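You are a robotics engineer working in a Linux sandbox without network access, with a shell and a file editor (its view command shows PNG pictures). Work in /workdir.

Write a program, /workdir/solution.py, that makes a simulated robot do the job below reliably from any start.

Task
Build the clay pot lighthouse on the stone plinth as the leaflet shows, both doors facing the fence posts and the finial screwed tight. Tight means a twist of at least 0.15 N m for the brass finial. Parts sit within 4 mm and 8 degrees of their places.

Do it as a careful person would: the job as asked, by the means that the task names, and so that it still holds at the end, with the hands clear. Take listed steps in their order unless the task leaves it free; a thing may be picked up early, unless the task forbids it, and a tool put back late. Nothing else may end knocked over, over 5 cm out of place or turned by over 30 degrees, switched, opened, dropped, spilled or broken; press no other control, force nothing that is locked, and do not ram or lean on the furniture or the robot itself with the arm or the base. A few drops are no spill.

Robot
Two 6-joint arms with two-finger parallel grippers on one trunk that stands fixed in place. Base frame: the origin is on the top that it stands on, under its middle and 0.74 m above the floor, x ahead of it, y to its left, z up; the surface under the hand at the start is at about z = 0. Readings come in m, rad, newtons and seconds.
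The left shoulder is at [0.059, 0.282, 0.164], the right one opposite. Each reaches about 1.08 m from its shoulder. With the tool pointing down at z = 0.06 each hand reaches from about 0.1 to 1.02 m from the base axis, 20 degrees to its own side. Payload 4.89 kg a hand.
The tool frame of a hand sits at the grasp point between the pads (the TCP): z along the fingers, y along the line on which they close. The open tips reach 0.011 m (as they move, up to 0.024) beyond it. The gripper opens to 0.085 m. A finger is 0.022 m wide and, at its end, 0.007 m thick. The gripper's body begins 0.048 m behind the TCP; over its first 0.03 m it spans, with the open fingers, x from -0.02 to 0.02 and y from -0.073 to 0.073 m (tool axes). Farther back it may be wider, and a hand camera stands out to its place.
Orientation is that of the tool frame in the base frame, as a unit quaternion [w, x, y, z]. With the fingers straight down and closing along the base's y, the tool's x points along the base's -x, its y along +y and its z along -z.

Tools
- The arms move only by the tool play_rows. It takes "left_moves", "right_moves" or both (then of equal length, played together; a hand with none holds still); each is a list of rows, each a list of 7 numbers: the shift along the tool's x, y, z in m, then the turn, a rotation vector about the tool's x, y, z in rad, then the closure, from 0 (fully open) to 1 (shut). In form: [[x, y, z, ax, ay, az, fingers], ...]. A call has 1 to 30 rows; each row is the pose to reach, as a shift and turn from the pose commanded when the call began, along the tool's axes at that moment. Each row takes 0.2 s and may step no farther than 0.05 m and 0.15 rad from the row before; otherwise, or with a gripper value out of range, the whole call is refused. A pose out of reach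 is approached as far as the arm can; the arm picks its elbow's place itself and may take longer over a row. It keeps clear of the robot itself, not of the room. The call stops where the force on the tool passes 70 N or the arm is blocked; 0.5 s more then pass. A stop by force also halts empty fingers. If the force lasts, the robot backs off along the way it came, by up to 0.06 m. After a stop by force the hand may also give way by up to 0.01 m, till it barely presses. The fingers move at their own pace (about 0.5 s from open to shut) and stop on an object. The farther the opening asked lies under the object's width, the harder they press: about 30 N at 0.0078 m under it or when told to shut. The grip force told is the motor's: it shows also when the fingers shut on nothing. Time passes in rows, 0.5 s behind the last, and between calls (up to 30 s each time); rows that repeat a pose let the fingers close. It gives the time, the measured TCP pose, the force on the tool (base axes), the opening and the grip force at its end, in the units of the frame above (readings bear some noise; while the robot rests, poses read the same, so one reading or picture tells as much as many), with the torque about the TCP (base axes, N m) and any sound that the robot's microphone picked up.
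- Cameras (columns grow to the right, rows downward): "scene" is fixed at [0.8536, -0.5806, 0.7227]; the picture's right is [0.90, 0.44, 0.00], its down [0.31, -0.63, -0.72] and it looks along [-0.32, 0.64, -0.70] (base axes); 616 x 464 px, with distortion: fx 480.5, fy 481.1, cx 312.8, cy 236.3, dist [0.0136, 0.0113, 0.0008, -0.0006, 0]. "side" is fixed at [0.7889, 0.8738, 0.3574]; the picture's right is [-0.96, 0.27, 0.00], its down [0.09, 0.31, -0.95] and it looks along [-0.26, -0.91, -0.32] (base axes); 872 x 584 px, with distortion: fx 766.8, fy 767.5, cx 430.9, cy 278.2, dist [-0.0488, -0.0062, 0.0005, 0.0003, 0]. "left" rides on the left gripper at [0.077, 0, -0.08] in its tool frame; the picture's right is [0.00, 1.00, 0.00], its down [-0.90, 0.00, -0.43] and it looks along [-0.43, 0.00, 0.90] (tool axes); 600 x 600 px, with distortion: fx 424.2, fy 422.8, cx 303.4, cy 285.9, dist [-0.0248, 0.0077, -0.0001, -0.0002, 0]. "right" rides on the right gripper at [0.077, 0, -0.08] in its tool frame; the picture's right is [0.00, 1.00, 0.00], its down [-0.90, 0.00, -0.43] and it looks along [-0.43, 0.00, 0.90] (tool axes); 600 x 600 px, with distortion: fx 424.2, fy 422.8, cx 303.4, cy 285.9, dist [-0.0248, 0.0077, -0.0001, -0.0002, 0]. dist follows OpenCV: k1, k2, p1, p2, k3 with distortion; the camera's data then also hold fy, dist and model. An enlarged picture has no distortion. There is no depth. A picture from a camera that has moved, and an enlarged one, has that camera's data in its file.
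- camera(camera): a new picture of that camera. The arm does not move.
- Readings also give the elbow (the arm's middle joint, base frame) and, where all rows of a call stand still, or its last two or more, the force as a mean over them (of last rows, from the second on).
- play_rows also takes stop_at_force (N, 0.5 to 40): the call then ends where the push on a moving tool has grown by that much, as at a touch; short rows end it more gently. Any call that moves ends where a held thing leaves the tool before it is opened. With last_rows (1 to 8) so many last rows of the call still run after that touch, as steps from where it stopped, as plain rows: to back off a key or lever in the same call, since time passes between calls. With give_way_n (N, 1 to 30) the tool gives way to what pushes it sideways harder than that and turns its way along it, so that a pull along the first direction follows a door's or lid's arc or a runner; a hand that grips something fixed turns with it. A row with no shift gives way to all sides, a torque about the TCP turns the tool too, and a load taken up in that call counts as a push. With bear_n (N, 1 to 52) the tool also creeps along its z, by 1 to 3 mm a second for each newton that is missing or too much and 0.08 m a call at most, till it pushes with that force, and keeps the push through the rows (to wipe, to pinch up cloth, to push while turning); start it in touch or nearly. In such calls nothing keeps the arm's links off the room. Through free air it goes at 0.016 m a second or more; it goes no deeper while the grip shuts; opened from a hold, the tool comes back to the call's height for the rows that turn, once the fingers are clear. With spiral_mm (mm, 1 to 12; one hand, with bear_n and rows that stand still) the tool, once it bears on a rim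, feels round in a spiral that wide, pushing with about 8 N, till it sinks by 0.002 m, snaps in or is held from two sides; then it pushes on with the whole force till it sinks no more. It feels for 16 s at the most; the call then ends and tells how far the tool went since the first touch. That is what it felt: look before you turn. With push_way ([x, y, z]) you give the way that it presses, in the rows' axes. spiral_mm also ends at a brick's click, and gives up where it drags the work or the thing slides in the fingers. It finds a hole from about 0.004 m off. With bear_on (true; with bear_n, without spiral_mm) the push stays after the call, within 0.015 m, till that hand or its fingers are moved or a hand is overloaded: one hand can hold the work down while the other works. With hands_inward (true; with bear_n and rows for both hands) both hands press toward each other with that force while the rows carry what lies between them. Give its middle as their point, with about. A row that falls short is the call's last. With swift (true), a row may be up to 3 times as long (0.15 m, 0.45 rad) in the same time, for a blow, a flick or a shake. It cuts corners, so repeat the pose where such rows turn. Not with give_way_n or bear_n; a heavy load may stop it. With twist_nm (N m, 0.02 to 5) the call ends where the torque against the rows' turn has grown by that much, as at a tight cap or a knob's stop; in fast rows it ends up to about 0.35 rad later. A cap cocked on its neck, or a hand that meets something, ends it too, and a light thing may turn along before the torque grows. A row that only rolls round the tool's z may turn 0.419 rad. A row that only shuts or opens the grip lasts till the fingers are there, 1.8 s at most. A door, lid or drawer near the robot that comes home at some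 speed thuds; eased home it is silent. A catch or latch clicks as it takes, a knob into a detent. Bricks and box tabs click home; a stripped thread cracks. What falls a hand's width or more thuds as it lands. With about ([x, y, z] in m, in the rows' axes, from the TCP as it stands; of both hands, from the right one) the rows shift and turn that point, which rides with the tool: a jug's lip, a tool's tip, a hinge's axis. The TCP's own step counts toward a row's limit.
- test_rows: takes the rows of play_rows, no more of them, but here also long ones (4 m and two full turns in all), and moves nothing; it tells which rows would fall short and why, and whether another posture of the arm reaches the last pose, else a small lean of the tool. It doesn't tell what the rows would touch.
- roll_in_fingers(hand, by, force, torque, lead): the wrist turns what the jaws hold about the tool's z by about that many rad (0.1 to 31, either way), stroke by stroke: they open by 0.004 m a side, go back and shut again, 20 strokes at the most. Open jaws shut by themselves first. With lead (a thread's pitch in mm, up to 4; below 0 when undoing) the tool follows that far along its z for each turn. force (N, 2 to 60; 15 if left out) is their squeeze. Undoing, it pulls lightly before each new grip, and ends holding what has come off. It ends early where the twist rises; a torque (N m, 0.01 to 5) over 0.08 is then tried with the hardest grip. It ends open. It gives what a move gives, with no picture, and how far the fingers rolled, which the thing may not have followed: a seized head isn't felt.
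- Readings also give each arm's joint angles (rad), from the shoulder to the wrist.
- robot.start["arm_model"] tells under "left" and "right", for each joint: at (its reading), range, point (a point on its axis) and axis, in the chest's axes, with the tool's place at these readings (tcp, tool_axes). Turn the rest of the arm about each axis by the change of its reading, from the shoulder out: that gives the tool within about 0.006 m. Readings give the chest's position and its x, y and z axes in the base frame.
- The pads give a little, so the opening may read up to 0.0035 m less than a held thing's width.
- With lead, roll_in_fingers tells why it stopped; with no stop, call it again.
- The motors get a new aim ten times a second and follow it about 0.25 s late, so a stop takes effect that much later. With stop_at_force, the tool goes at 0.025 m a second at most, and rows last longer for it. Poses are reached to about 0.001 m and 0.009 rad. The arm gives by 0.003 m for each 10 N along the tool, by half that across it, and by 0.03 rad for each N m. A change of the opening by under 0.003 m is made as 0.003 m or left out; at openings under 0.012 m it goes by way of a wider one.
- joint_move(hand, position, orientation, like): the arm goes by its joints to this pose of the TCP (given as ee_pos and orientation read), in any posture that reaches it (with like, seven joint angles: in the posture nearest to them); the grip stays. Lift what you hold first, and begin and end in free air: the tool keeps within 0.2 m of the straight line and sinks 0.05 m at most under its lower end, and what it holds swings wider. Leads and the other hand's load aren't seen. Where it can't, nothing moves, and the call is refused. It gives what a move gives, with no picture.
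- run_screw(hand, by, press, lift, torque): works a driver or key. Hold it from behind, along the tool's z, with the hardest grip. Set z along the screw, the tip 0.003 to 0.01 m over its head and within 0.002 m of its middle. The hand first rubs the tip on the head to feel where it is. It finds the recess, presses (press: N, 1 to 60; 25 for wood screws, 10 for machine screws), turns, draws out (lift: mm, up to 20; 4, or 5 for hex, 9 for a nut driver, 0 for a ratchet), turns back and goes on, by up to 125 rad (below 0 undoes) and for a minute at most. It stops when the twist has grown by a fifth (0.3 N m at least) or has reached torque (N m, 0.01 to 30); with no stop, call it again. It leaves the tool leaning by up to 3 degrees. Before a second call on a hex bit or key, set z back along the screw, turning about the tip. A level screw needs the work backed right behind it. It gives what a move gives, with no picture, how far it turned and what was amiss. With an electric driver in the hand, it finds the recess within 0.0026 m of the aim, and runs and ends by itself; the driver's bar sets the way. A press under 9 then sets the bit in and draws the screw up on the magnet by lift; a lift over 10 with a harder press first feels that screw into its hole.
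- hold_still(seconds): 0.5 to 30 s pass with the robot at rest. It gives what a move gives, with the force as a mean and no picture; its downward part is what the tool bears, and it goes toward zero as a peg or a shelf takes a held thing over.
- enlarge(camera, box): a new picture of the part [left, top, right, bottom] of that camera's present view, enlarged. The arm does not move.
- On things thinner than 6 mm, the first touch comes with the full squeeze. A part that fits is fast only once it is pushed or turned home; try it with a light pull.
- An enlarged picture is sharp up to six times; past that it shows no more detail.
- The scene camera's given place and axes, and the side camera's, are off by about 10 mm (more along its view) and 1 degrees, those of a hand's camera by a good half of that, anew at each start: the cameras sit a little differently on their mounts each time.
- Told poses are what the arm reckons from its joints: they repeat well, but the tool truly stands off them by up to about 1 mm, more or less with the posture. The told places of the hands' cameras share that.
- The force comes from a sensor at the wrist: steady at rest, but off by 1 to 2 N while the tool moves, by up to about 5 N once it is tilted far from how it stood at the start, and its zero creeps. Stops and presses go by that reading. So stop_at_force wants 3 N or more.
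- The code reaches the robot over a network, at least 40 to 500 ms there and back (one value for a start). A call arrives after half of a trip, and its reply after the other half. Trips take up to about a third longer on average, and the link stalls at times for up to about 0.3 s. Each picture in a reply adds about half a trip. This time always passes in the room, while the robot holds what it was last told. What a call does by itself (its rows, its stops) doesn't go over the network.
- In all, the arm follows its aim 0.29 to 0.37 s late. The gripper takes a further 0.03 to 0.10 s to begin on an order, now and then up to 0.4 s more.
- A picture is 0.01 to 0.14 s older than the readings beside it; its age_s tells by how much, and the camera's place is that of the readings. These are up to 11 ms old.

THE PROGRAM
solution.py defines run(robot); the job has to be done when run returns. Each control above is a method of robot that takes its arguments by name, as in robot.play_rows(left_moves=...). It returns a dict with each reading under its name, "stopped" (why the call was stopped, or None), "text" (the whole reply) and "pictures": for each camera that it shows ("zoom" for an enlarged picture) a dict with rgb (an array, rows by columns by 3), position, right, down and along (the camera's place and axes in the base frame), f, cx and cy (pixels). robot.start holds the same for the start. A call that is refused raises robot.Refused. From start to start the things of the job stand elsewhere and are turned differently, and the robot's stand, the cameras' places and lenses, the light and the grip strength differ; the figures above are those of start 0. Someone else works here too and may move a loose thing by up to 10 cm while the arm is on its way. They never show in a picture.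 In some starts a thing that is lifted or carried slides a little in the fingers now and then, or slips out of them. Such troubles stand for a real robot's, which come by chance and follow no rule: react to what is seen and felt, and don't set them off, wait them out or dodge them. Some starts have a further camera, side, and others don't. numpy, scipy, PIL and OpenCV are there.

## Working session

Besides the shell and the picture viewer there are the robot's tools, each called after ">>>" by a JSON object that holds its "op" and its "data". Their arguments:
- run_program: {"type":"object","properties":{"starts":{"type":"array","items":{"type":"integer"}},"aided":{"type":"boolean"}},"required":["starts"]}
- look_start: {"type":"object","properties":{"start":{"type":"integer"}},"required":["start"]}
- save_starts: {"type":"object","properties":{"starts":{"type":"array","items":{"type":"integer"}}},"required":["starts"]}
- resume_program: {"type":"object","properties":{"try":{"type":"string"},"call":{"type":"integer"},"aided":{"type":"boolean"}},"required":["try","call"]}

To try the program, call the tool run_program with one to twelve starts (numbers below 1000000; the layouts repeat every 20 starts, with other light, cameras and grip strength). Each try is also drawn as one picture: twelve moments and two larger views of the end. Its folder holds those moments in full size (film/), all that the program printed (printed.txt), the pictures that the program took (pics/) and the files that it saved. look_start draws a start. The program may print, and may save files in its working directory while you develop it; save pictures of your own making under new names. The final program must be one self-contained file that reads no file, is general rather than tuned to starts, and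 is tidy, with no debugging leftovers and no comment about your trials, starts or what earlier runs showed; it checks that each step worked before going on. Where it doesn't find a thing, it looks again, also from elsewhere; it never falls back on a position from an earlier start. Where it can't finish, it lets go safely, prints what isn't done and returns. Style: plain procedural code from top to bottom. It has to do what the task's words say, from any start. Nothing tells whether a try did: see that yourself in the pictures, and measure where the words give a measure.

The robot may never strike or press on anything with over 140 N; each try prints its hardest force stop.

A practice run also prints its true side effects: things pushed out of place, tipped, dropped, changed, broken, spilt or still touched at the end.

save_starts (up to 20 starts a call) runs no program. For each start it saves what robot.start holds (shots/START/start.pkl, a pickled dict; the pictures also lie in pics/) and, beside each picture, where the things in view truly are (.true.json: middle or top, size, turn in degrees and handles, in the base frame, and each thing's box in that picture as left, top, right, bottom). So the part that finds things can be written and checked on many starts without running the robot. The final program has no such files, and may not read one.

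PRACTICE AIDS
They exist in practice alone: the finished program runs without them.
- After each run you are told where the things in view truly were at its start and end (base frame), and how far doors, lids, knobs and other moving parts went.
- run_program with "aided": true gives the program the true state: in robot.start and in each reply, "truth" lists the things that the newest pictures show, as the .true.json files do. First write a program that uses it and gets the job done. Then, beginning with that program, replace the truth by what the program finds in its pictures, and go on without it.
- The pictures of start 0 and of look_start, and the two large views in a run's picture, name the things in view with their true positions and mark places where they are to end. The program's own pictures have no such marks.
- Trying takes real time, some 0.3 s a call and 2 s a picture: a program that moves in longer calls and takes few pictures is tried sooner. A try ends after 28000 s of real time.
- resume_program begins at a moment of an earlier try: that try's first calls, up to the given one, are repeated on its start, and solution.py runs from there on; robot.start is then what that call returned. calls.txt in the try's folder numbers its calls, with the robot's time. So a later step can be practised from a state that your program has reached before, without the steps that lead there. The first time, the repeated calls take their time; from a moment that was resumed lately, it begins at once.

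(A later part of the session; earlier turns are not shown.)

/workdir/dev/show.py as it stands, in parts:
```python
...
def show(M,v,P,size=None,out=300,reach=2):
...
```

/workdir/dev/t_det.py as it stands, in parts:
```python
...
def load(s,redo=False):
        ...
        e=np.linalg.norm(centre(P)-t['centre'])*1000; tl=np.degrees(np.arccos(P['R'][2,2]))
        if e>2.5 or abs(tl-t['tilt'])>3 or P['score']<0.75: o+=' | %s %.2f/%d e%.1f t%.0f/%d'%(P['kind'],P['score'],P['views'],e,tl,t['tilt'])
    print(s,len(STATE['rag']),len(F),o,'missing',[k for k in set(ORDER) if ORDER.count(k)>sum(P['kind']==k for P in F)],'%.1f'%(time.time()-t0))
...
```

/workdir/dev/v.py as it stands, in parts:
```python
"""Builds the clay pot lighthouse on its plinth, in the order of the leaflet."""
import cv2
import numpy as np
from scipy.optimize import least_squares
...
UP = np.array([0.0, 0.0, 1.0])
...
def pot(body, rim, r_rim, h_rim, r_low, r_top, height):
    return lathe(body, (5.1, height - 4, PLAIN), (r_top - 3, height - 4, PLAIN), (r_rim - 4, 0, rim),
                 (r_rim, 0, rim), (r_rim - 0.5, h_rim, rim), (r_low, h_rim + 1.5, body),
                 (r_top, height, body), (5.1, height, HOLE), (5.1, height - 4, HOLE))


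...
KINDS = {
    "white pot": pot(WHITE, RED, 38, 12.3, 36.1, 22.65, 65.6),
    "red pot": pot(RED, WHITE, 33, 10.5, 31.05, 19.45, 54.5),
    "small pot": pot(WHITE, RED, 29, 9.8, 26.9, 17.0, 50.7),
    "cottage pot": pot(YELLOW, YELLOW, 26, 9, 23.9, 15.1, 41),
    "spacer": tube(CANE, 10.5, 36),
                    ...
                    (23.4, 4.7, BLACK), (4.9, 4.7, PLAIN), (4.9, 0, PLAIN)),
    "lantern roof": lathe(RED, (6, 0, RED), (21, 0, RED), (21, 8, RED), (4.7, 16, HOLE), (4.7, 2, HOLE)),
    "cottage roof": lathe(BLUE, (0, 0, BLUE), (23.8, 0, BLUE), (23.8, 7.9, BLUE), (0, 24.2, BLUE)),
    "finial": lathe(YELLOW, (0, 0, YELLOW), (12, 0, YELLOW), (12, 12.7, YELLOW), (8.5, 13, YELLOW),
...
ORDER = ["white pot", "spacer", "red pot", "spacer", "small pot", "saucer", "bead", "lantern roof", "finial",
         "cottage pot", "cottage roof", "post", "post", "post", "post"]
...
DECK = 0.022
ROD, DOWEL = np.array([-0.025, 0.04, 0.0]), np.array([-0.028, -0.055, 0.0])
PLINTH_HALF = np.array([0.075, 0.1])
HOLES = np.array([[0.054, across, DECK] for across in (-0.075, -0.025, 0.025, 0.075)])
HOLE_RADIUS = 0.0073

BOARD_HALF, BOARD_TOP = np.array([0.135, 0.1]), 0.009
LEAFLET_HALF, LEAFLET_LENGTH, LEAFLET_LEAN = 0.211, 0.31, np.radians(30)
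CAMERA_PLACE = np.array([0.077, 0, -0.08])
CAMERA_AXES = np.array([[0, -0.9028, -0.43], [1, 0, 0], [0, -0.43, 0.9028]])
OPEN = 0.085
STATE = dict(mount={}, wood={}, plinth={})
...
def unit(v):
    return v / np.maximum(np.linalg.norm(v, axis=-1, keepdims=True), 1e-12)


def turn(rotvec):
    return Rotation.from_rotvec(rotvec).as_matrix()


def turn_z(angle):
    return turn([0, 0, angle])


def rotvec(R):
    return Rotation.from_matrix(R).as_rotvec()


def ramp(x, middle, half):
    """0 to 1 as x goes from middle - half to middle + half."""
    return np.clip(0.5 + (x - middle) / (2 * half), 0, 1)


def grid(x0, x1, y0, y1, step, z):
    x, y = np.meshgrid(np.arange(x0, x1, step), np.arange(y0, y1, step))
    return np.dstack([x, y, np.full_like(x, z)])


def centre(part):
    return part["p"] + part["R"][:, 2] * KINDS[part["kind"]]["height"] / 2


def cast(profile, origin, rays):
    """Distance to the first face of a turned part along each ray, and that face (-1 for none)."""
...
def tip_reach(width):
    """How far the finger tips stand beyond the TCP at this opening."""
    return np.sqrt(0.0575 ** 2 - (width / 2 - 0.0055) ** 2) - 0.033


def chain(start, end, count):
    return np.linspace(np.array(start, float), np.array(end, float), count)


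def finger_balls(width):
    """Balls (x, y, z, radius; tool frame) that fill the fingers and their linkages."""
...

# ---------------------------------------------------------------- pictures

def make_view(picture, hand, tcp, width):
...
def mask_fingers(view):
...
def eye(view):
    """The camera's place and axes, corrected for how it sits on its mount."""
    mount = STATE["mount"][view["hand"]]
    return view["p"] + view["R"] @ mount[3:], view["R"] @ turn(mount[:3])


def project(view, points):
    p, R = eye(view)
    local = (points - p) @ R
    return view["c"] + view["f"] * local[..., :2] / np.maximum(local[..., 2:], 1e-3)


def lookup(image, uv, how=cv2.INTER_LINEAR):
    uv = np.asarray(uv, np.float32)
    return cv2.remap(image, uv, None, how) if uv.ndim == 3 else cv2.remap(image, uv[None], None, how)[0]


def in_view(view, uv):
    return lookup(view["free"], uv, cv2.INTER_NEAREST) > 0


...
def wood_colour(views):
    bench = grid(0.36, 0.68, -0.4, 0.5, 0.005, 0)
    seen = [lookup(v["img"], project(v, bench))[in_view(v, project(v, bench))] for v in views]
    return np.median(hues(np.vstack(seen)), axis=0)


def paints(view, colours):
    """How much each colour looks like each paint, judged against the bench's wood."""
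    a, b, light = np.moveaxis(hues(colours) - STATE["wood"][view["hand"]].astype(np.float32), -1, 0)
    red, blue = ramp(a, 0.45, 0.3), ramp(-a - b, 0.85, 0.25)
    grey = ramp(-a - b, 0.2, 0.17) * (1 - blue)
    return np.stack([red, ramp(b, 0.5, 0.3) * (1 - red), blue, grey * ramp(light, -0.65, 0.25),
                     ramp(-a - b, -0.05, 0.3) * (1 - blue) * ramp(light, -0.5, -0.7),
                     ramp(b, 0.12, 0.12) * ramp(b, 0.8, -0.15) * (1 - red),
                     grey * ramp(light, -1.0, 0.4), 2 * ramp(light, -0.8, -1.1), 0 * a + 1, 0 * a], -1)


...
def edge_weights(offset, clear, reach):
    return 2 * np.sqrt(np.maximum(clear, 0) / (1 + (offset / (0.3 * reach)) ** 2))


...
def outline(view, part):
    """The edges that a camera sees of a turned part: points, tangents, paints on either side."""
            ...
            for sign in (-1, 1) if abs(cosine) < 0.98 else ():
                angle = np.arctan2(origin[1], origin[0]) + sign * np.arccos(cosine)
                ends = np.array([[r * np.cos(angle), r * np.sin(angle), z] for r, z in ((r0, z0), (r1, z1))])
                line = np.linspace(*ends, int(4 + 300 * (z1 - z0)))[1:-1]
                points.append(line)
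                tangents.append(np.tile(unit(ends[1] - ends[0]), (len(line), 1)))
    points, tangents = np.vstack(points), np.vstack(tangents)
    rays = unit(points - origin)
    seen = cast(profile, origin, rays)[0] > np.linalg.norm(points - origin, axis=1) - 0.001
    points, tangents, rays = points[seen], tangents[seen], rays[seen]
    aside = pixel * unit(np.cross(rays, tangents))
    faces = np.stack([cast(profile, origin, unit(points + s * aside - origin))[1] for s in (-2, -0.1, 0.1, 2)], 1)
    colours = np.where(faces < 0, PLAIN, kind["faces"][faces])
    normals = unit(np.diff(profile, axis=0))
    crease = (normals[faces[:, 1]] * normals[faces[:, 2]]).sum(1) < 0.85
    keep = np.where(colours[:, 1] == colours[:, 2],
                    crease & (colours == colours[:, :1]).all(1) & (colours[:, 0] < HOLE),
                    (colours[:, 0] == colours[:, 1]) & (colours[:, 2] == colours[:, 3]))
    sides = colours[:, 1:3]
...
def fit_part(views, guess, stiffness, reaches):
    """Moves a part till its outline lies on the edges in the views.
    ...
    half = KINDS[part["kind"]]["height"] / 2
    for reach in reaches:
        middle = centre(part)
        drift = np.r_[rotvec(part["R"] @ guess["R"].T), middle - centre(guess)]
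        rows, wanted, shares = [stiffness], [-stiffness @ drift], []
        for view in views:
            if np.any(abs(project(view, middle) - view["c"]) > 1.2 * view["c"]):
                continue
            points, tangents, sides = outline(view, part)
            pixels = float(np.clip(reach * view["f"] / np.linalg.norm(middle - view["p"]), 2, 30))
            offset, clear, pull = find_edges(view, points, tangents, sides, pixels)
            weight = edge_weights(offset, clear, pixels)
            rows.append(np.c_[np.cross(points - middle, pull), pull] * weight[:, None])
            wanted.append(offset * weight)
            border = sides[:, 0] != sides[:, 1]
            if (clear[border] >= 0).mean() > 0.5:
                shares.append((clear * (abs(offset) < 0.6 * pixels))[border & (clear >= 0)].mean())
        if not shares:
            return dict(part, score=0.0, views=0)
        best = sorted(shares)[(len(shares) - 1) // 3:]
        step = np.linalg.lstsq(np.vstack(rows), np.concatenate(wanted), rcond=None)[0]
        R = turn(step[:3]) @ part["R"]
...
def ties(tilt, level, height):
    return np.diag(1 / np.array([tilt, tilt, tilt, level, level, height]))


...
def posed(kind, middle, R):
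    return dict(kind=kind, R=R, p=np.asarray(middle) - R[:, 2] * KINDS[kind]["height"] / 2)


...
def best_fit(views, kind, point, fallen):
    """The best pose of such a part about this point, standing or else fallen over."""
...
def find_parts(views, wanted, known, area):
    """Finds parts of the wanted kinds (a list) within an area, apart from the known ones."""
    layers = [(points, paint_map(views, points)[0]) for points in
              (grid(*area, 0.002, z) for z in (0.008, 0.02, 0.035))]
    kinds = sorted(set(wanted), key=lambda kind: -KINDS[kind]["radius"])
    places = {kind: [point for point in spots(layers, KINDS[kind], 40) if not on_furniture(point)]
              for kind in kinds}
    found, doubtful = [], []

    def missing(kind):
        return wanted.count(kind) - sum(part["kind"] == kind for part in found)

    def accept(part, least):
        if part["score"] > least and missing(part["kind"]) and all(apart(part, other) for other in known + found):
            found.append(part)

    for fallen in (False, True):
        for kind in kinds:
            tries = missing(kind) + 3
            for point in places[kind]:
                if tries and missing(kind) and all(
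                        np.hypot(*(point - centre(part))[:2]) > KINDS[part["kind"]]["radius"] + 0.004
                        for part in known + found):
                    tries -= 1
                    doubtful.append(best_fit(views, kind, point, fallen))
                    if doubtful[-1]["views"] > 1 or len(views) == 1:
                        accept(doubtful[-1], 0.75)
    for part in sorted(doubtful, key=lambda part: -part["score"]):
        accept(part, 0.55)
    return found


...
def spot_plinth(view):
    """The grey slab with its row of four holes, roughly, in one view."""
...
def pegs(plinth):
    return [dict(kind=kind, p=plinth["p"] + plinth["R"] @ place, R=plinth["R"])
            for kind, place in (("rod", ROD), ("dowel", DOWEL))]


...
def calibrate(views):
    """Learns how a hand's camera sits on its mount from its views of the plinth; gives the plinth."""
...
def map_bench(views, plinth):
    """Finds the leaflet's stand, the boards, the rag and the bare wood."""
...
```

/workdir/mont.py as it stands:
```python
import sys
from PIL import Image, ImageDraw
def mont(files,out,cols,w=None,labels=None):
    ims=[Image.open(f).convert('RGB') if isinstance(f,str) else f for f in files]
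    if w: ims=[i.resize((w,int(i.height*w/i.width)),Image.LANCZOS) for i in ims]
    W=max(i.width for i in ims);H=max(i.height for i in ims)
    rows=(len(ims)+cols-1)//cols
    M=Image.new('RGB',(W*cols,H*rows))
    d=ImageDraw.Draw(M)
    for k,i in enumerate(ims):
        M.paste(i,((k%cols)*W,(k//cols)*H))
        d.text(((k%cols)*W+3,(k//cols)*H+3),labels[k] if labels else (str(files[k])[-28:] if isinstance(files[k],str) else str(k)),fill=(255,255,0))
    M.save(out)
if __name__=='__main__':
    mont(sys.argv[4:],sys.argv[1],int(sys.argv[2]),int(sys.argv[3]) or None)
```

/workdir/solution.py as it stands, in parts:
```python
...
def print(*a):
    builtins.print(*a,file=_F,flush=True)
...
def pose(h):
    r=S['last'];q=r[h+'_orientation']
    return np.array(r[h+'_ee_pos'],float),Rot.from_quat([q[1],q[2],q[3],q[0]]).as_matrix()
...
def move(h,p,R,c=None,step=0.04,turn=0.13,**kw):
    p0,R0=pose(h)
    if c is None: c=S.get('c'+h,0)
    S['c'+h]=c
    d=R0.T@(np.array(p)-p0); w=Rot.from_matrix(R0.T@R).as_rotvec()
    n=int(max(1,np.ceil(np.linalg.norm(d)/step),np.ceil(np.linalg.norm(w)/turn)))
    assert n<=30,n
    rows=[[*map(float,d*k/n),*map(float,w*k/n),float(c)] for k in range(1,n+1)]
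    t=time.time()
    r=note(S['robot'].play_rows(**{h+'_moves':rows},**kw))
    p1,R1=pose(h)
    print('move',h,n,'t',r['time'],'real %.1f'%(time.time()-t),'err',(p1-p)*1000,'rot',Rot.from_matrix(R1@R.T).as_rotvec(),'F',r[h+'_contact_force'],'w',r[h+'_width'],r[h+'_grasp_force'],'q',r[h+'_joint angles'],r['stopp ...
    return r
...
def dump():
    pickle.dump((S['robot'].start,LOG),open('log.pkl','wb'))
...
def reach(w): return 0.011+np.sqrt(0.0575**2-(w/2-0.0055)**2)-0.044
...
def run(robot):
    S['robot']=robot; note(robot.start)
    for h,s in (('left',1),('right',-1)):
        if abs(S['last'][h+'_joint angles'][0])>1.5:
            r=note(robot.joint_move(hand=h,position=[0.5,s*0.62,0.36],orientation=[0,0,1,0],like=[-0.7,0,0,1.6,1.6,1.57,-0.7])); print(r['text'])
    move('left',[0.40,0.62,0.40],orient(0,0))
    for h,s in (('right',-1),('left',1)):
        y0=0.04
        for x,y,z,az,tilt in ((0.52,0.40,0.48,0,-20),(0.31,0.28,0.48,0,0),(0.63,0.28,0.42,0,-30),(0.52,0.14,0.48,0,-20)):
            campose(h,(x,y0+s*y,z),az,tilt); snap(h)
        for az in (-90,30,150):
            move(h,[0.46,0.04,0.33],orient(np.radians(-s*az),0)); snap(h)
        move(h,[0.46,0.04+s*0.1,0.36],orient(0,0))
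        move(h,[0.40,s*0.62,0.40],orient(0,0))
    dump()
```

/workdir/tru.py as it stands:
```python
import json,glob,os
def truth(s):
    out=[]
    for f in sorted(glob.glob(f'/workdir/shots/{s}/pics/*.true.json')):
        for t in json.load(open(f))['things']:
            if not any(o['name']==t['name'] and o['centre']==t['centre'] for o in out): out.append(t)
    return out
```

View /workdir/pics/t.png

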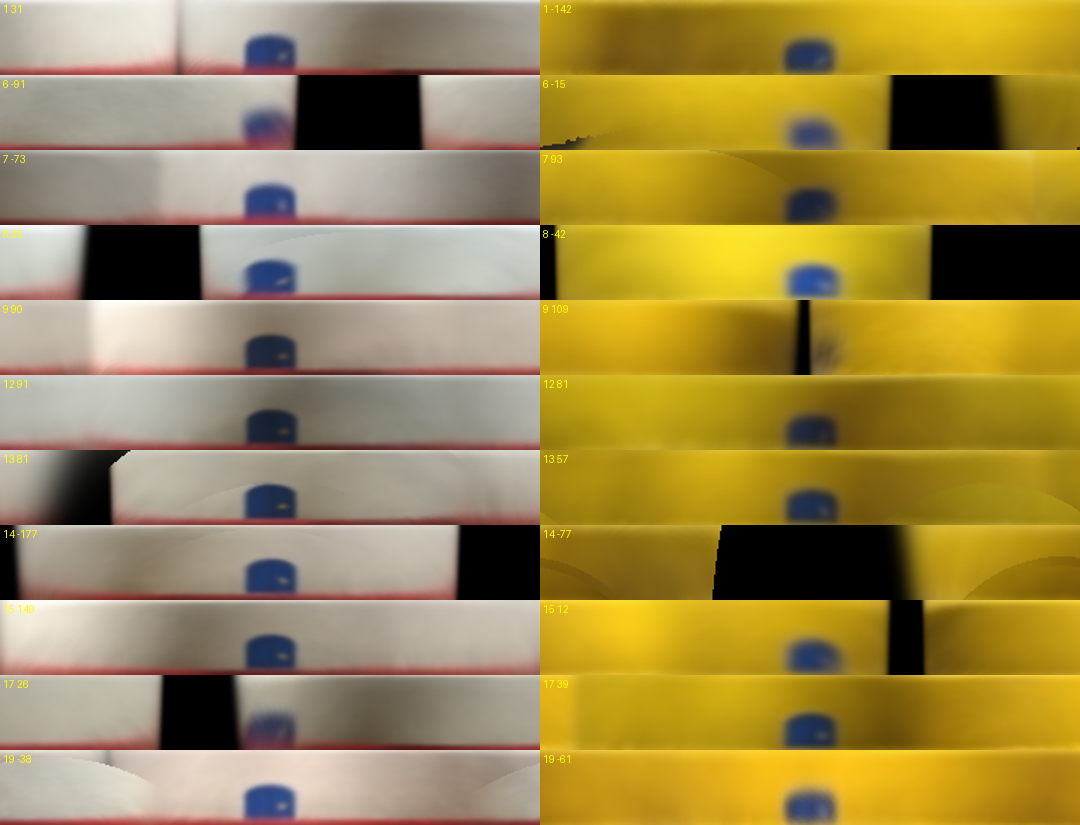

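```bash
cd /workdir; cp dev/v.py dev/v_old.py; python3 - <<'E'
s=open('dev/v.py').read()
s=s.replace("ramp(b, 0.12, 0.12) * ramp(b, 0.8, -0.15)","ramp(b, 0.09, 0.08) * ramp(b, 0.8, -0.15)")
s=s.replace('''    seen = cast(profile, origin, rays)[0] > np.linalg.norm(points - origin, axis=1) - 0.001
''','''    seen = cast(profile, origin, rays)[0] > np.linalg.norm(points - origin, axis=1) - 0.001
    seen &= points[:, 2] >= part.get("sunk", -1)
''')
s=s.replace('''            weight = edge_weights(offset, clear, pixels)
            rows.append(np.c_[np.cross(points - middle, pull), pull] * weight[:, None])
''','''            weight = edge_weights(offset, clear, pixels) * np.sqrt(12 / len(points))
            rows.append(np.c_[np.cross(points - middle, pull), pull] * weight[:, None])
''')
s=s.replace('''            points, tangents, sides = outline(view, part)
            pixels''','''            points, tangents, sides = outline(view, part)
            if len(points) < 10:
                continue
            pixels''')
s=s.replace('''    for fallen in (False, True):
        for kind in kinds:
            tries = missing(kind) + 3
''','''    for fallen in (False, True):
        for kind in kinds:
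            tries = missing(kind) + (5 if fallen else 8)
''')
s=s.replace('''                    doubtful.append(best_fit(views, kind, point, fallen))
                    if doubtful[-1]["views"] > 1 or len(views) == 1:
                        accept(doubtful[-1], 0.75)
    for part in sorted(doubtful, key=lambda part: -part["score"]):
        accept(part, 0.55)
    return found
''','''                    part = best_fit(views, kind, point, fallen)
                    if part["views"] > 1:
                        doubtful.append(dict(part, score=part["score"] - 0.1 * fallen))
                        accept(doubtful[-1], 0.72)
    for part in sorted(doubtful, key=lambda part: -part["score"]):
        accept(part, 0.52)
    return found


def find_door(views, pot):
    """The door's bearing in the pot's own axes and True, or else the least seen bearing and False."""
    (r0, z0), (r1, z1) = KINDS[pot["kind"]]["profile"][5:7]
    bearing = np.radians(np.arange(360))
    rise = np.r_[np.linspace(0.14, 0.38, 5), np.linspace(0.65, 0.85, 5)][:, None]
    outward = np.c_[np.cos(bearing), np.sin(bearing), 0 * bearing]
    wall = outward * (r0 + rise * (r1 - r0))[..., None] + UP * (z0 + rise * (z1 - z0))[..., None]
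    wall, normals = pot["p"] + wall @ pot["R"].T, unit(outward + 0.26 * UP) @ pot["R"].T
    dark, sight = np.zeros(360), np.full(360, 1e-4)
    for view in views:
        uv, toward = project(view, wall), eye(view)[0] - wall[0]
        red = lookup(view["img"], uv)[..., 0] + 1
        facing = np.clip((unit(toward) * normals).sum(1) - 0.1, 0, 1)
        weight = in_view(view, uv).all(0) * (facing ** 2 * 0.4 / np.linalg.norm(toward, axis=1)) ** 2
        dark += weight * ramp(np.median(red[:5], axis=0) / np.median(red[5:], axis=0), 0.65, -0.25)
        sight += weight
    away = abs((np.arange(360)[:, None] - np.arange(360) + 180) % 360 - 180)
    match = (ramp(away, 17, -3) / 34 - ramp(away, 17, 3) * (away < 32) / 28) @ (dark / sight)
    if match.max() > 0.45:
        return bearing[match.argmax()], True
    return bearing[((away < 25) @ np.sqrt(sight)).argmin()], False
''')
open('dev/v.py','w').write(s)
s=open('dev/t_det.py').read()
s=s.replace("        if e>2.5 or","""        if P['kind'] in('white pot','cottage pot'):
            b,ok=find_door(V,P); d=P['R']@[np.cos(b),np.sin(b),0]; o+=' door%+.0f%s'%((np.degrees(np.arctan2(d[1],d[0]))-t['yaw']+90+180)%360-180,'' if ok else '?')
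        if e>2.5 or""")
open('dev/t_det.py','w').write(s)
E
python3 dev/t_det.py 1 6 7 8 9 12 13 14 15 17 19
```

```text
1 520 15  door+0 door-1 | post 0.74/4 e1.4 t1/0 | saucer 0.64/5 e1.7 t160/19 missing [] 2.9
6 543 15  door-5 door+1 | finial 0.98/4 e0.6 t4/0 | red pot 0.65/4 e1.8 t2/0 | post 0.65/4 e24.8 t7/90 | spacer 0.61/3 e1.9 t1/0 missing [] 8.2
7 476 15  door-0 door+0 | post 0.78/4 e2.4 t83/90 | red pot 0.71/5 e2.9 t10/11 missing [] 3.5
8 504 14  door-0 | red pot 0.73/6 e1.2 t1/0 door+2 missing ['post'] 4.9
9 532 15  door+0 door-10? | red pot 0.70/4 e2.2 t2/0 | post 0.69/5 e1.0 t2/0 | spacer 0.68/3 e0.3 t0/0 missing [] 9.4
12 501 14  door+0 door+1 | spacer 0.70/3 e1.4 t0/0 | red pot 0.65/4 e2.2 t0/0 missing ['post'] 8.3
13 503 15  door-0 door+1 | post 0.74/4 e1.1 t1/0 missing [] 1.7
14 639 14  door+0 | finial 1.00/4 e0.3 t3/0 | red pot 0.72/4 e2.7 t2/0 missing ['cottage pot'] 3.5
15 520 15  door+0 door+2 | post 0.74/4 e0.4 t1/0 | red pot 0.67/5 e1.6 t2/0 missing [] 2.6
17 566 15  door-48? | saucer 0.87/3 e2.1 t6/0 door-0 missing [] 1.6
19 441 14  door-1 | red pot 0.72/5 e1.1 t1/0 door+0 | finial 0.96/4 e1.0 t6/0 | post 0.75/4 e3.7 t85/90 missing ['post'] 5.8
```

```bash
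cd /workdir; cat > dev/m.py <<'E'


def upright(R):
    return turn_z(np.arctan2(R[1, 0] - R[0, 1], R[0, 0] + R[1, 1]))


def lean(part):
    return np.arccos(np.clip(part["R"][2, 2], -1, 1))


def refit(views, part, reaches=(0.005, 0.003, 0.002, 0.0012)):
    stiffness = ties(0.002, 0.004, 0.0002) if part.get("flat") else ties(0.05, 0.004, 0.0015)
    return fit_part(views, part, stiffness, reaches)


def settle(views, part):
    """Sets a part that stands nearly upright flat on the wood or stone under it."""
    level = min((0, BOARD_TOP, DECK), key=lambda level: abs(level - part["p"][2]))
    if lean(part) < min(0.003 / KINDS[part["kind"]]["radius"], 0.25) and abs(level - part["p"][2]) < 0.005:
        middle = np.r_[centre(part)[:2], level + KINDS[part["kind"]]["height"] / 2]
        return refit(views, dict(part, **posed(part["kind"], middle, upright(part["R"])), flat=True))
    return dict(part, flat=False)


# ---------------------------------------------------------------- the arms

HANDS = ("right", "left")
SHOULDER = np.array([0.06, -0.42, 0.164])
UPPER_ARM, FOREARM, WRIST_ASIDE, WRIST_LINK, HAND_LENGTH = 0.425, 0.392, 0.134, 0.1, 0.242
JOINT_LOW, JOINT_HIGH = np.array([[-0.8, -1.2, 0.3, -1.0, 0.3, -2.98], [2.2, 1.6, 2.75, 4.6, 2.84, 2.98]])
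HAND_BALLS = np.vstack([[(0, y, z, 0.024) for y in (-0.02, 0, 0.02) for z in (-0.072, -0.095)],
                        chain((0, 0, -0.125, 0.042), (0, 0, -0.19, 0.044), 4),
                        [(-0.04, 0, -0.082, 0.02), (-0.04, 0, -0.105, 0.02), (0.05, 0, -0.11, 0.02)],
                        [(0.08, y, -0.093, 0.03) for y in (-0.006, 0.006)]])
ROLLS = np.arange(24) * np.pi / 12


def mirror(hand):
    return np.array([1, 1 if hand == "right" else -1, 1])


def dot(a, b):
    return (a * b).sum(-1)


def hand_axes(roll, tilt):
    """Fingers down, tilted so that the camera is on the upper side, and rolled about the vertical."""
    return turn(np.multiply.outer(roll, UP)) @ turn([0, np.pi + tilt, 0])


def joints_for(hand, p, R):
    """The six joint angles for poses of the TCP; NaN where the arm can't take the pose."""
    x, z = R[..., 0] * mirror(hand), R[..., 2] * mirror(hand)
    wrist = p * mirror(hand) - HAND_LENGTH * z - SHOULDER
    with np.errstate(invalid="ignore"):
        swing = np.arctan2(wrist[..., 1], wrist[..., 0]) - np.arcsin(
            WRIST_ASIDE / np.hypot(wrist[..., 0], wrist[..., 1]))
        out = np.stack([np.cos(swing), np.sin(swing), 0 * swing], -1)
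        side = np.cross(UP, out)
        link = unit(np.cross(z, side))
        far, high = dot(wrist - WRIST_LINK * link, out), (wrist - WRIST_LINK * link)[..., 2]
        bend = np.arccos((far ** 2 + high ** 2 - UPPER_ARM ** 2 - FOREARM ** 2) / (2 * UPPER_ARM * FOREARM))
        lift = np.arctan2(far, high) - np.arctan2(FOREARM * np.sin(bend), UPPER_ARM + FOREARM * np.cos(bend))
        return np.stack([swing, lift, bend, lift + bend + np.arctan2(link[..., 2], dot(link, out)),
                         np.arccos(dot(z, side)), np.arctan2(dot(np.cross(x, link), z), -dot(link, x))], -1)


def arm_shape(hand, q):
    """The TCP, the tool's axes and the balls that fill the arm (shoulder first), for joint angles."""
    swing, lift, bend, nod, wave, roll = np.moveaxis(q[..., None], -2, 0)
    out = np.cos(swing) * [1, 0, 0] + np.sin(swing) * [0, 1, 0]
    side = np.cross(UP, out)
    upper, fore, link = (np.sin(a) * out + np.cos(a) * UP for a in (lift, lift + bend, lift + bend + np.pi / 2 - nod))
    elbow = SHOULDER + UPPER_ARM * upper
    first = elbow + FOREARM * fore + WRIST_ASIDE * side
    second = first + WRIST_LINK * link
    z = np.cos(wave) * side + np.sin(wave) * np.cross(side, link)
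    x = np.sin(roll) * np.cross(link, z) - np.cos(roll) * link
    limbs = [(SHOULDER + 0.15 * side, elbow + 0.135 * side, 0.062, 9), (elbow + 0.07 * side, elbow, 0.062, 2),
             (elbow, elbow + FOREARM * fore, 0.052, 9), (first - 0.15 * side, first, 0.048, 4),
             (first - 0.015 * link, second, 0.048, 3), (second - 0.015 * z, second + 0.03 * z, 0.046, 2)]
    middles = np.concatenate([np.linspace(a, b, count, axis=-2) for a, b, _, count in limbs], -2) * mirror(hand)
    radii = np.concatenate([np.full(count, radius) for _, _, radius, count in limbs])
    p, x, z = (v * mirror(hand) for v in (second + HAND_LENGTH * z, x, z))
    return p, np.stack([x, np.cross(z, x), z], -1), (middles, radii)


def carried(p, R, balls):
    return p[..., None, :] + balls[:, :3] @ np.swapaxes(R, -1, -2), balls[:, 3]


# ---------------------------------------------------------------- what is in the way


@functools.cache
def surface(kind, step=0.003):
    profile = KINDS[kind]["profile"]
    points = []
    for a, b in zip(profile, profile[1:]):
        for r, z in np.linspace(a, b, 1 + int(np.linalg.norm(b - a) / step), endpoint=False):
            angle = np.linspace(0, 2 * np.pi, 2 + int(2 * np.pi * r / step), endpoint=False)
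            points.append(np.c_[r * np.cos(angle), r * np.sin(angle), z + 0 * angle])
    return np.vstack(points)


def furniture_points():
    """The leaflet's stand and the rag, as points."""
    leaflet, rag = STATE["leaflet"], STATE["rag"]
    sheet = grid(-LEAFLET_LENGTH, 0.004, -LEAFLET_HALF, LEAFLET_HALF + 0.004, 0.008, 0.004).reshape(-1, 3)
    sheet = np.vstack([sheet @ turn([0, np.pi / 2 - LEAFLET_LEAN, 0]).T, sheet[sheet[:, 0] > -0.16]])
    points = [leaflet["p"] + sheet @ leaflet["R"].T]
    if len(rag):
        spread = ((rag - rag.mean(0)) ** 2).sum(1)
        top = 0.11 * np.sqrt(np.clip(1 - spread / (2 * spread.mean()), 0.03, 1))
        points += [np.c_[rag[:, :2], share * top] for share in (0.25, 0.5, 0.75, 1)]
    return np.vstack(points)


def obstacles(without=None):
    """All that stands on the bench but one part, as a tree of points."""
    things = [part for part in STATE["loose"] + STATE["built"] if part is not without]
    if "right" in STATE["plinth"]:
        things += pegs(STATE["plinth"]["right"])
    points = [part["p"] + surface(part["kind"]) @ part["R"].T for part in things]
    return cKDTree(np.vstack(points + [STATE["furniture"]]), balanced_tree=False, compact_nodes=False)


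def slab_gap(points):
    """Distance to the bench, the boards and the plinth."""
    gap = points[..., 2]
    for slab in STATE["boards"] + [dict(plinth, half=PLINTH_HALF, top=DECK) for plinth in STATE["plinth"].values()]:
        out = np.maximum(abs((points - slab["p"]) @ slab["R"])[..., :2] - slab["half"], 0)
        gap = np.minimum(gap, np.sqrt(dot(out, out) + np.maximum(points[..., 2] - slab["top"], 0) ** 2))
    return gap


def ball_gap(one, other):
    between = np.linalg.norm(one[0][..., :, None, :] - other[0][..., None, :, :], axis=-1)
    return (between - one[1][:, None] - other[1]).min((-1, -2))


def leeway(hand, q, width, scene, load=None):
    """The room left for the fingers, the hand, the arm and the joints, each as a multiple of what
    is barely comfortable. It is below 0 where a posture can't be had."""
    room = np.full(q.shape[:-1] + (4,), -1e3)
    spare = np.nan_to_num(np.minimum(q - JOINT_LOW, JOINT_HIGH - q).min(-1), nan=-1)
    fits = spare > -0.07
    p, R, arm = arm_shape(hand, q[fits])
    tips = finger_balls(width)
    if load:
        points = load["p"] + surface(load["kind"], 0.009) @ load["R"].T
        tips = np.vstack([tips, np.c_[points, np.full(len(points), 0.002)]])
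    groups = [carried(p, R, tips), carried(p, R, HAND_BALLS), arm]
    gaps = [(np.minimum(scene.query(middles, distance_upper_bound=far)[0], far) - radii).min(-1)
            for (middles, radii), far in zip(groups, (0.05, 0.09, 0.14))]
    floors = [(slab_gap(middles) - radii).min(-1) for middles, radii in groups]
    other = HANDS[hand == "right"]
    idle = arm_shape(other, STATE["idle"][other])[2]
    own = ball_gap((groups[1][0], groups[1][1] + 0.01), (arm[0][:, :20], arm[1][:20]))
    room[fits] = np.stack([np.minimum((gaps[0] - 0.001) / 0.004, floors[0] / 0.0003),
                           np.minimum((gaps[1] - 0.003) / 0.008, (floors[1] - 0.001) / 0.003),
                           (np.min([gaps[2], floors[2], own, ball_gap(arm, idle) - 0.04], 0) - 0.008) / 0.02,
                           (spare[fits] + 0.01) / 0.08], -1)
    return room


def crowding(room):
    return np.where((room > 0).all(-1), (1 / np.maximum(room, 1e-3)).sum(-1), np.inf)


# ---------------------------------------------------------------- moving


class Trouble(Exception):
    """Something didn't go as planned."""


def call(name, **arguments):
    robot = STATE["robot"]
    try:
        reply = getattr(robot, name)(**arguments)
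    except robot.Refused as refusal:
        raise Trouble(f"{name} was refused: {refusal}") from None
    if "left_ee_pos" in reply:
        STATE["reply"] = reply
    trace(name, arguments, reply)  # DEV
    return reply


def reading(hand, name):
    return np.array(STATE["reply"][f"{hand}_{name}"], float)


def pose(hand):
    return reading(hand, "ee_pos"), Rotation.from_quat(np.roll(reading(hand, "orientation"), -1)).as_matrix()


def snap(hand):
    view = make_view(call("camera", camera=hand)["pictures"][hand], hand, pose(hand)[0], float(reading(hand, "width")))
    keep(view)  # DEV
    return view


def play(hand, places, axes, **options):
    """Takes the TCP through these poses. Gives False where a touch or a block stopped it."""
    for first in range(0, len(places), 20):
        p0, R0 = pose(hand)
        closure = float(np.clip(1 - STATE["opening"][hand] / OPEN, 0, 1))
        rows = [[*map(float, (p - p0) @ R0), *map(float, rotvec(R0.T @ R)), closure]
                for p, R in zip(places[first:first + 20], axes[first:first + 20])]
        stopped = call("play_rows", **{f"{hand}_moves": rows}, **options)["stopped"]
        if STATE["held"] and reading(hand, "width") < STATE["held"]["width"] - 0.008:
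            raise Trouble(f"the {STATE['held']['kind']} slipped out of the fingers")
        if stopped:
            return False
    return True


def straight(p0, R0, p, R, step, twist):
    spin = rotvec(R @ R0.T)
    count = int(max(np.linalg.norm(p - p0) / step, np.linalg.norm(spin) / twist)) + 1
    share = np.arange(1, count + 1)[:, None] / count
    return p0 + share * (p - p0), turn(share * spin) @ R0


def slide(hand, p, R, step=0.02, **options):
    """A straight move; gives False where a touch stopped it."""
    return play(hand, *straight(*pose(hand), p, R, step, 0.1), **options)


def set_fingers(hand, opening):
    STATE["opening"][hand] = opening
    play(hand, *([value] for value in pose(hand)))


def find_route(hand, start, end, scene):
    """The best way between two poses: up to some level, across by the joints, and down."""
    best, width = (np.inf, None), max(STATE["opening"][hand], float(reading(hand, "width")))
    for level in (0, 0.13, 0.19, 0.25, 0.31, 0.37, 0.43):
        rise, drop = (joints_for(hand, np.linspace(p, np.r_[p[:2], max(p[2], level)], 2 + int(
            max(level - p[2], 0) / 0.012)), R[None]) for p, R in (start, end))
        if np.isnan(rise).any() or np.isnan(drop).any():
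            continue
        legs = [rise, np.linspace(rise[-1], drop[-1], 2 + int(abs(drop[-1] - rise[-1]).max() / 0.03)), drop[::-1]]
        q = np.vstack(legs)
        room = leeway(hand, q, width, scene, STATE["held"])
        room -= np.minimum(room[0] - 0.3, 0)
        cost = 0.012 * len(q) + crowding(room.min(0) / 2) + crowding(room / 2).mean()
        if cost < best[0] and abs(np.diff(q, axis=0)).max() < 0.3:
            best = (cost, legs)
    return best[1]


def park_pose(hand):
    return np.array([0.42, -0.38, 0.48]) * mirror(hand), hand_axes(0.0, 0)


def go(hand, p, R):
    """Moves through free air to a pose, round all that is known to stand there."""
    use(hand)
    scene, home = obstacles(), park_pose(hand)
    legs = find_route(hand, pose(hand), (p, R), scene)
    if legs is None:
        halves = find_route(hand, pose(hand), home, scene), find_route(hand, home, (p, R), scene)
        if None in halves:
            raise Trouble("there is no free way")
        legs = halves[0] + halves[1]
    rows = []
    for q in legs:
        places, axes, _ = arm_shape(hand, q)
        effort = np.max([np.linalg.norm(np.diff(places, axis=0), axis=1) / 0.038,
                         np.linalg.norm(rotvec(axes[1:] @ np.swapaxes(axes[:-1], 1, 2)), axis=1) / 0.12,
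                         abs(np.diff(q, axis=0)).max(1) / 0.2], 0)
        if effort.sum() > 1e-3:
            count = int(effort.sum()) + 1
            marks = np.r_[np.arange(1, count) - 0.0, count - 0.3, count] / count * effort.sum()
            rows.append(np.stack([np.interp(marks, np.r_[0, effort.cumsum()], angles) for angles in q.T], 1))
    if rows and not play(hand, *arm_shape(hand, np.vstack(rows))[:2]):
        raise Trouble("the arm met something on its way")
    if np.linalg.norm(pose(hand)[0] - p) > 0.01:
        raise Trouble("the arm fell short")


def use(hand):
    """Parks the other hand before this one goes to work."""
    other = STATE["busy"]
    if other not in (None, hand):
        go(other, *park_pose(other))
        STATE["idle"][other] = joints_for(other, *pose(other))
    STATE["busy"] = hand


def unfold(hand):
    """Brings an arm that begins with its shoulder turned back into the usual posture."""
    here, home = np.delete(reading(hand, "joint angles"), 2), joints_for(hand, *park_pose(hand))
    if abs(here - joints_for(hand, *pose(hand))).max() < 0.3:
        return
    for q in np.linspace(here, home, 9)[1:]:
        p, R, _ = arm_shape(hand, q)
        try:
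            call("joint_move", hand=hand, position=p.tolist(), like=np.insert(q, 2, 0).tolist(),
                 orientation=np.roll(Rotation.from_matrix(R).as_quat(), 1).tolist())
        except Trouble:
            continue


# ---------------------------------------------------------------- looking

SURVEY = [(0.36, 0.33, 0.48, 25), (0.60, 0.40, 0.48, 20), (0.66, 0.24, 0.45, 20), (0.50, 0.26, 0.48, 20),
          (0.62, 0.06, 0.45, 15)]
BENCH = (0.14, 0.78, -0.6, 0.72)


def overview(hand, shift=(0, 0, 0)):
    """Pictures of this hand's half of the bench from above."""
    views = []
    STATE["opening"][hand] = OPEN
    for x, y, z, tilt in SURVEY:
        R = hand_axes(0.0, np.radians(tilt))
        go(hand, np.array([x, -y, z]) * mirror(hand) + [0, 0.04, 0] + shift - R @ CAMERA_PLACE, R)
        views.append(snap(hand))
    return views


def measure_plinth(hand, views):
    """Looks down on the plinth from three sides, and learns its place and the camera's mount."""
    _, middle, yaw = max((spot_plinth(view) for view in views[-2:]), key=lambda sighting: sighting[0])
    above = np.r_[(middle + turn_z(yaw) @ ROD)[:2], 0.33]
    close = []
    for roll in np.radians([-90, 30, 150]) * mirror(hand)[1]:
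        go(hand, above, hand_axes(roll, 0))
        close.append(snap(hand))
    return calibrate(views[1:] + close)


def look_at(point, toward=UP, hands=HANDS, distance=0.22):
    """A picture of a point, from as near the given direction as there is room for."""
    R = np.vstack([hand_axes(ROLLS, np.radians(tilt)) for tilt in (-20, 0, 20)])
    along = R @ CAMERA_AXES[:, 2]
    scene, choices = obstacles(), []
    for hand in hands:
        for far in (distance, distance + 0.07, distance + 0.14):
            p = point - far * along - R @ CAMERA_PLACE
            q = joints_for(hand, p, R)
            cost = crowding(leeway(hand, q, OPEN, scene) / 3) + 20 * (1 + along @ unit(toward)) + 12 * far + 0.3 * abs(
                np.nan_to_num(q - joints_for(hand, *pose(hand)))).max(1) + (hand != STATE["busy"])
            choices.append((cost.min(), hand, p[cost.argmin()], R[cost.argmin()]))
    cost, hand, p, R = min(choices, key=lambda choice: choice[0])
    if cost == np.inf:
        raise Trouble("there is no room to look")
    STATE["opening"][hand] = OPEN
    go(hand, p, R)
    return snap(hand)


def learn_door(pot, views):
    """Turns the pot's own x to its door; looks round the pot where the door doesn't show."""
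    for _ in range(4):
        bearing, seen = find_door(views, pot) if views else (0, False)
        if seen:
            pot.update(R=pot["R"] @ turn_z(bearing), door=True)
            return
        views = views + [look_at(centre(pot), pot["R"] @ turn_z(bearing)[:, 0] + UP)]
    raise Trouble(f"the door of the {pot['kind']} doesn't show")


def missing_kinds():
    kinds = list(ORDER)
    for part in STATE["loose"] + STATE["built"]:
        kinds.remove(part["kind"])
    return kinds


def take_stock(views, area=BENCH):
    """Adds the missing parts that these views show to the loose ones."""
    known = STATE["loose"] + STATE["built"] + pegs(STATE["plinth"]["right"])
    for part in find_parts(views, missing_kinds(), known, area):
        part = settle(views, part)
        if part["kind"] in DOORS:
            bearing, seen = find_door(views, part)
            part.update(R=part["R"] @ turn_z(bearing), door=seen)
        STATE["loose"].append(part)
        log("found", part["kind"], centre(part) * 1000, "lean %.1f score %.2f" % (np.degrees(lean(part)), part["score"]), part["flat"], part.get("door"))  # DEV


def search_bench():
    """Looks over the whole bench again, from new places, while parts are missing."""
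    for shift in ((-0.05, 0.05, -0.05), (0.0, -0.05, -0.09)):
        if missing_kinds():
            take_stock([view for hand in sorted(HANDS, key=lambda hand: hand != STATE["busy"])
                        for view in overview(hand, shift)])


def search_near(point):
    """Looks for the missing parts round a point, then everywhere."""
    point = np.r_[point[:2], 0.02]
    views = [look_at(point, turn_z(angle) @ [1, 0, 3], distance=0.34) for angle in np.radians([60, 180, 300])]
    take_stock(views, (point[0] - 0.18, point[0] + 0.18, point[1] - 0.18, point[1] + 0.18))
    search_bench()


def survey():
    """Finds the plinth, the furniture and the parts."""
    for hand in HANDS:
        unfold(hand)
    STATE["idle"] = {hand: joints_for(hand, *pose(hand)) for hand in HANDS}
    go("left", *park_pose("left"))
    views, plinths = [], {}
    for hand in HANDS:
        for shift in ((0, 0, 0), (-0.04, 0, -0.03), (0, 0.04, -0.02)):
            wide = overview(hand, shift)
            STATE["wood"][hand] = wood_colour(wide)
            plinths[hand] = measure_plinth(hand, wide)
            if plinths[hand]:
                break
        else:
            raise Trouble("the plinth wasn't found")
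        views += wide
        log("plinth", hand, plinths[hand]["p"] * 1000, np.degrees(rotvec(plinths[hand]["R"])[2]), plinths[hand]["score"], STATE["mount"][hand] * 1000)  # DEV
    for view in views:
        mask_fingers(view)
    map_bench(views, plinths["right"])
    STATE.update(plinth=plinths, furniture=furniture_points())
    take_stock(views)
    search_bench()


# ---------------------------------------------------------------- planning

DOORS = ("white pot", "cottage pot")
# Grips: the hand's tilt from the part's axis (degrees), the height at which the fingers' middle
# line meets that axis and how far the tips go past it (mm), and how little the grip is liked.
GRIPS = {
    "spacer": [(0, 26, 12, 0), (20, 26, 12, 0.2), (-20, 26, 12, 0.4), (40, 24, 12, 0.2), (60, 23, 12, 0.2),
               (65, 27, 10, 0.5), (60, 18, 3, 2)],
    "bead": [(0, 24, 12, 0), (20, 24, 10, 0.5), (-20, 24, 10, 0.7), (60, 20, 6, 3)],
    "saucer": [(0, 14, 11, 0), (15, 12, 6.5, 2), (-15, 12, 6.5, 2)],
    "lantern roof": [(0, 14, 12, 0), (12, 12, 7.8, 4), (-12, 12, 7.8, 4)],
    "cottage roof": [(0, 14, 12, 0), (12, 12, 7.8, 4), (-12, 12, 7.8, 4)],
    "finial": [(0, 14, 11, 0)],
    "post": [(0, 37, 12, 0), (20, 37, 10, 0.5), (-20, 37, 10, 0.7), (60, 33, 0, 2), (70, 33, 2, 2)],
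    **{kind: [(tilt, 1000 * KINDS[kind]["height"] - below, 12, dislike) for tilt, below, dislike in
              ((0, 10, 0), (20, 10, 0.2), (-20, 10, 0.4), (40, 12, 0.2), (60, 14, 0.2), (68, 14, 0.4))]
       for kind in KINDS if "pot" in kind}}
SPARE, APPROACH, LIFT = 0.014, 0.04, 0.05


def make_grip(kind, tilt, hold, past, dislike):
    """The TCP in the part's frame before any roll, and the width that the pads meet."""
    R = hand_axes(0.0, np.radians(tilt))
    tips = (hold * UP + past * R[:, 2]) / 1000
    pad = tips + grid(-0.011, 0.012, -0.036, 0.001, 0.002, 0).reshape(-1, 3) @ R[:, [0, 2, 1]].T
    skin = surface(kind, 0.001)
    skin = skin[cKDTree(pad[:, ::2]).query(skin[:, ::2], distance_upper_bound=0.0015)[0] < 1]
    width = 2 * skin[:, 1].max()
    return dict(p=tips - tip_reach(width) * R[:, 2], R=R, width=width, dislike=dislike)


@functools.cache
def grips(kind):
    return [make_grip(kind, *grip) for grip in GRIPS[kind]]


def grip_pose(part, grip, roll):
    R = part["R"] @ turn(np.multiply.outer(roll, UP))
    return part["p"] + R @ grip["p"], R @ grip["R"]


def standoff(p, R):
    return p - 0.06 * R[..., 2] + 0.05 * UP, R


def access(hand, part, grip, scene):
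    """For each roll, how crowded it is to have the hand on a part there: coming or going open,
    and raising or lowering it shut."""
    p, R = grip_pose(part, grip, ROLLS)
    back = p - APPROACH * R[..., 2]
    loose = np.concatenate([np.linspace(p, back, 4), np.linspace(back, standoff(p, R)[0], 3)[1:]])
    q = joints_for(hand, np.concatenate([loose[::-1], np.linspace(p, p + part.get("clear", LIFT) * UP, 5)]), R[None])
    room = np.minimum(leeway(hand, q[:6], grip["width"] + SPARE, scene).min(0),
                      leeway(hand, q[6:], grip["width"], scene).min(0))
    return np.where(abs(np.diff(q, axis=0)).max((0, 2)) < 0.7, crowding(room), np.inf) + grip["dislike"] / 2


def plan_move(part, goal):
    """The best hand, grip and rolls to take a part to a goal. The goal's yaw counts if it has a door."""
    scene, best = obstacles(part), dict(cost=np.inf)
    for hand in HANDS:
        for grip in grips(part["kind"]):
            there = access(hand, goal, grip, scene)
            if there.min() < best["cost"]:
                swing = abs(np.angle(np.exp(1j * (ROLLS[:, None] - ROLLS + rotvec(part["R"] @ goal["R"].T)[2]))))
                cost = access(hand, part, grip, scene)[:, None] + there + 0.1 * swing + 0.3 * (hand != STATE["busy"])
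                if goal.get("door"):
                    cost[~np.eye(len(ROLLS), dtype=bool)] = np.inf
                take, put = np.unravel_index(cost.argmin(), cost.shape)
                if cost.min() < best["cost"]:
                    best = dict(cost=cost.min(), hand=hand, grip=grip, roll=ROLLS[take], part=part,
                                goal=goal, yaw=ROLLS[put] - ROLLS[take])
    return best


def free_spots(part, count):
    """Roomy places on the bare bench, well apart from each other."""
    radius = KINDS[part["kind"]]["radius"]
    points = STATE["bench"] * [1, 1, 0]
    bare = cv2.morphologyEx(STATE["bare"].astype(np.uint8), cv2.MORPH_CLOSE, np.ones((3, 3)))
    fine = cv2.distanceTransform(bare, cv2.DIST_L2, 3) * 0.003 > radius + 0.012
    fine &= (slab_gap(points + UP * 0.1) ** 2 - 0.1 ** 2 > 0) | True
    points = points[::4, ::4][fine[::4, ::4]]
    for slab in STATE["boards"] + [dict(STATE["plinth"]["right"], half=PLINTH_HALF)]:
        points = points[(abs((points - slab["p"]) @ slab["R"])[:, :2] - slab["half"]).max(1) > radius + 0.015]
    points = points[(points[:, 0] > 0.28) & (points[:, 0] < 0.66)]
    room = obstacles(part).query(points + 0.02 * UP)[0]
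    merit = np.minimum(room, 0.12) - 0.08 * np.linalg.norm(points - part["p"], axis=1)
    chosen = []
    for k in np.argsort(-merit):
        if len(chosen) < count and room[k] > radius + 0.02 and all(
                np.linalg.norm(points[k] - other) > 0.07 for other in chosen):
            chosen.append(points[k])
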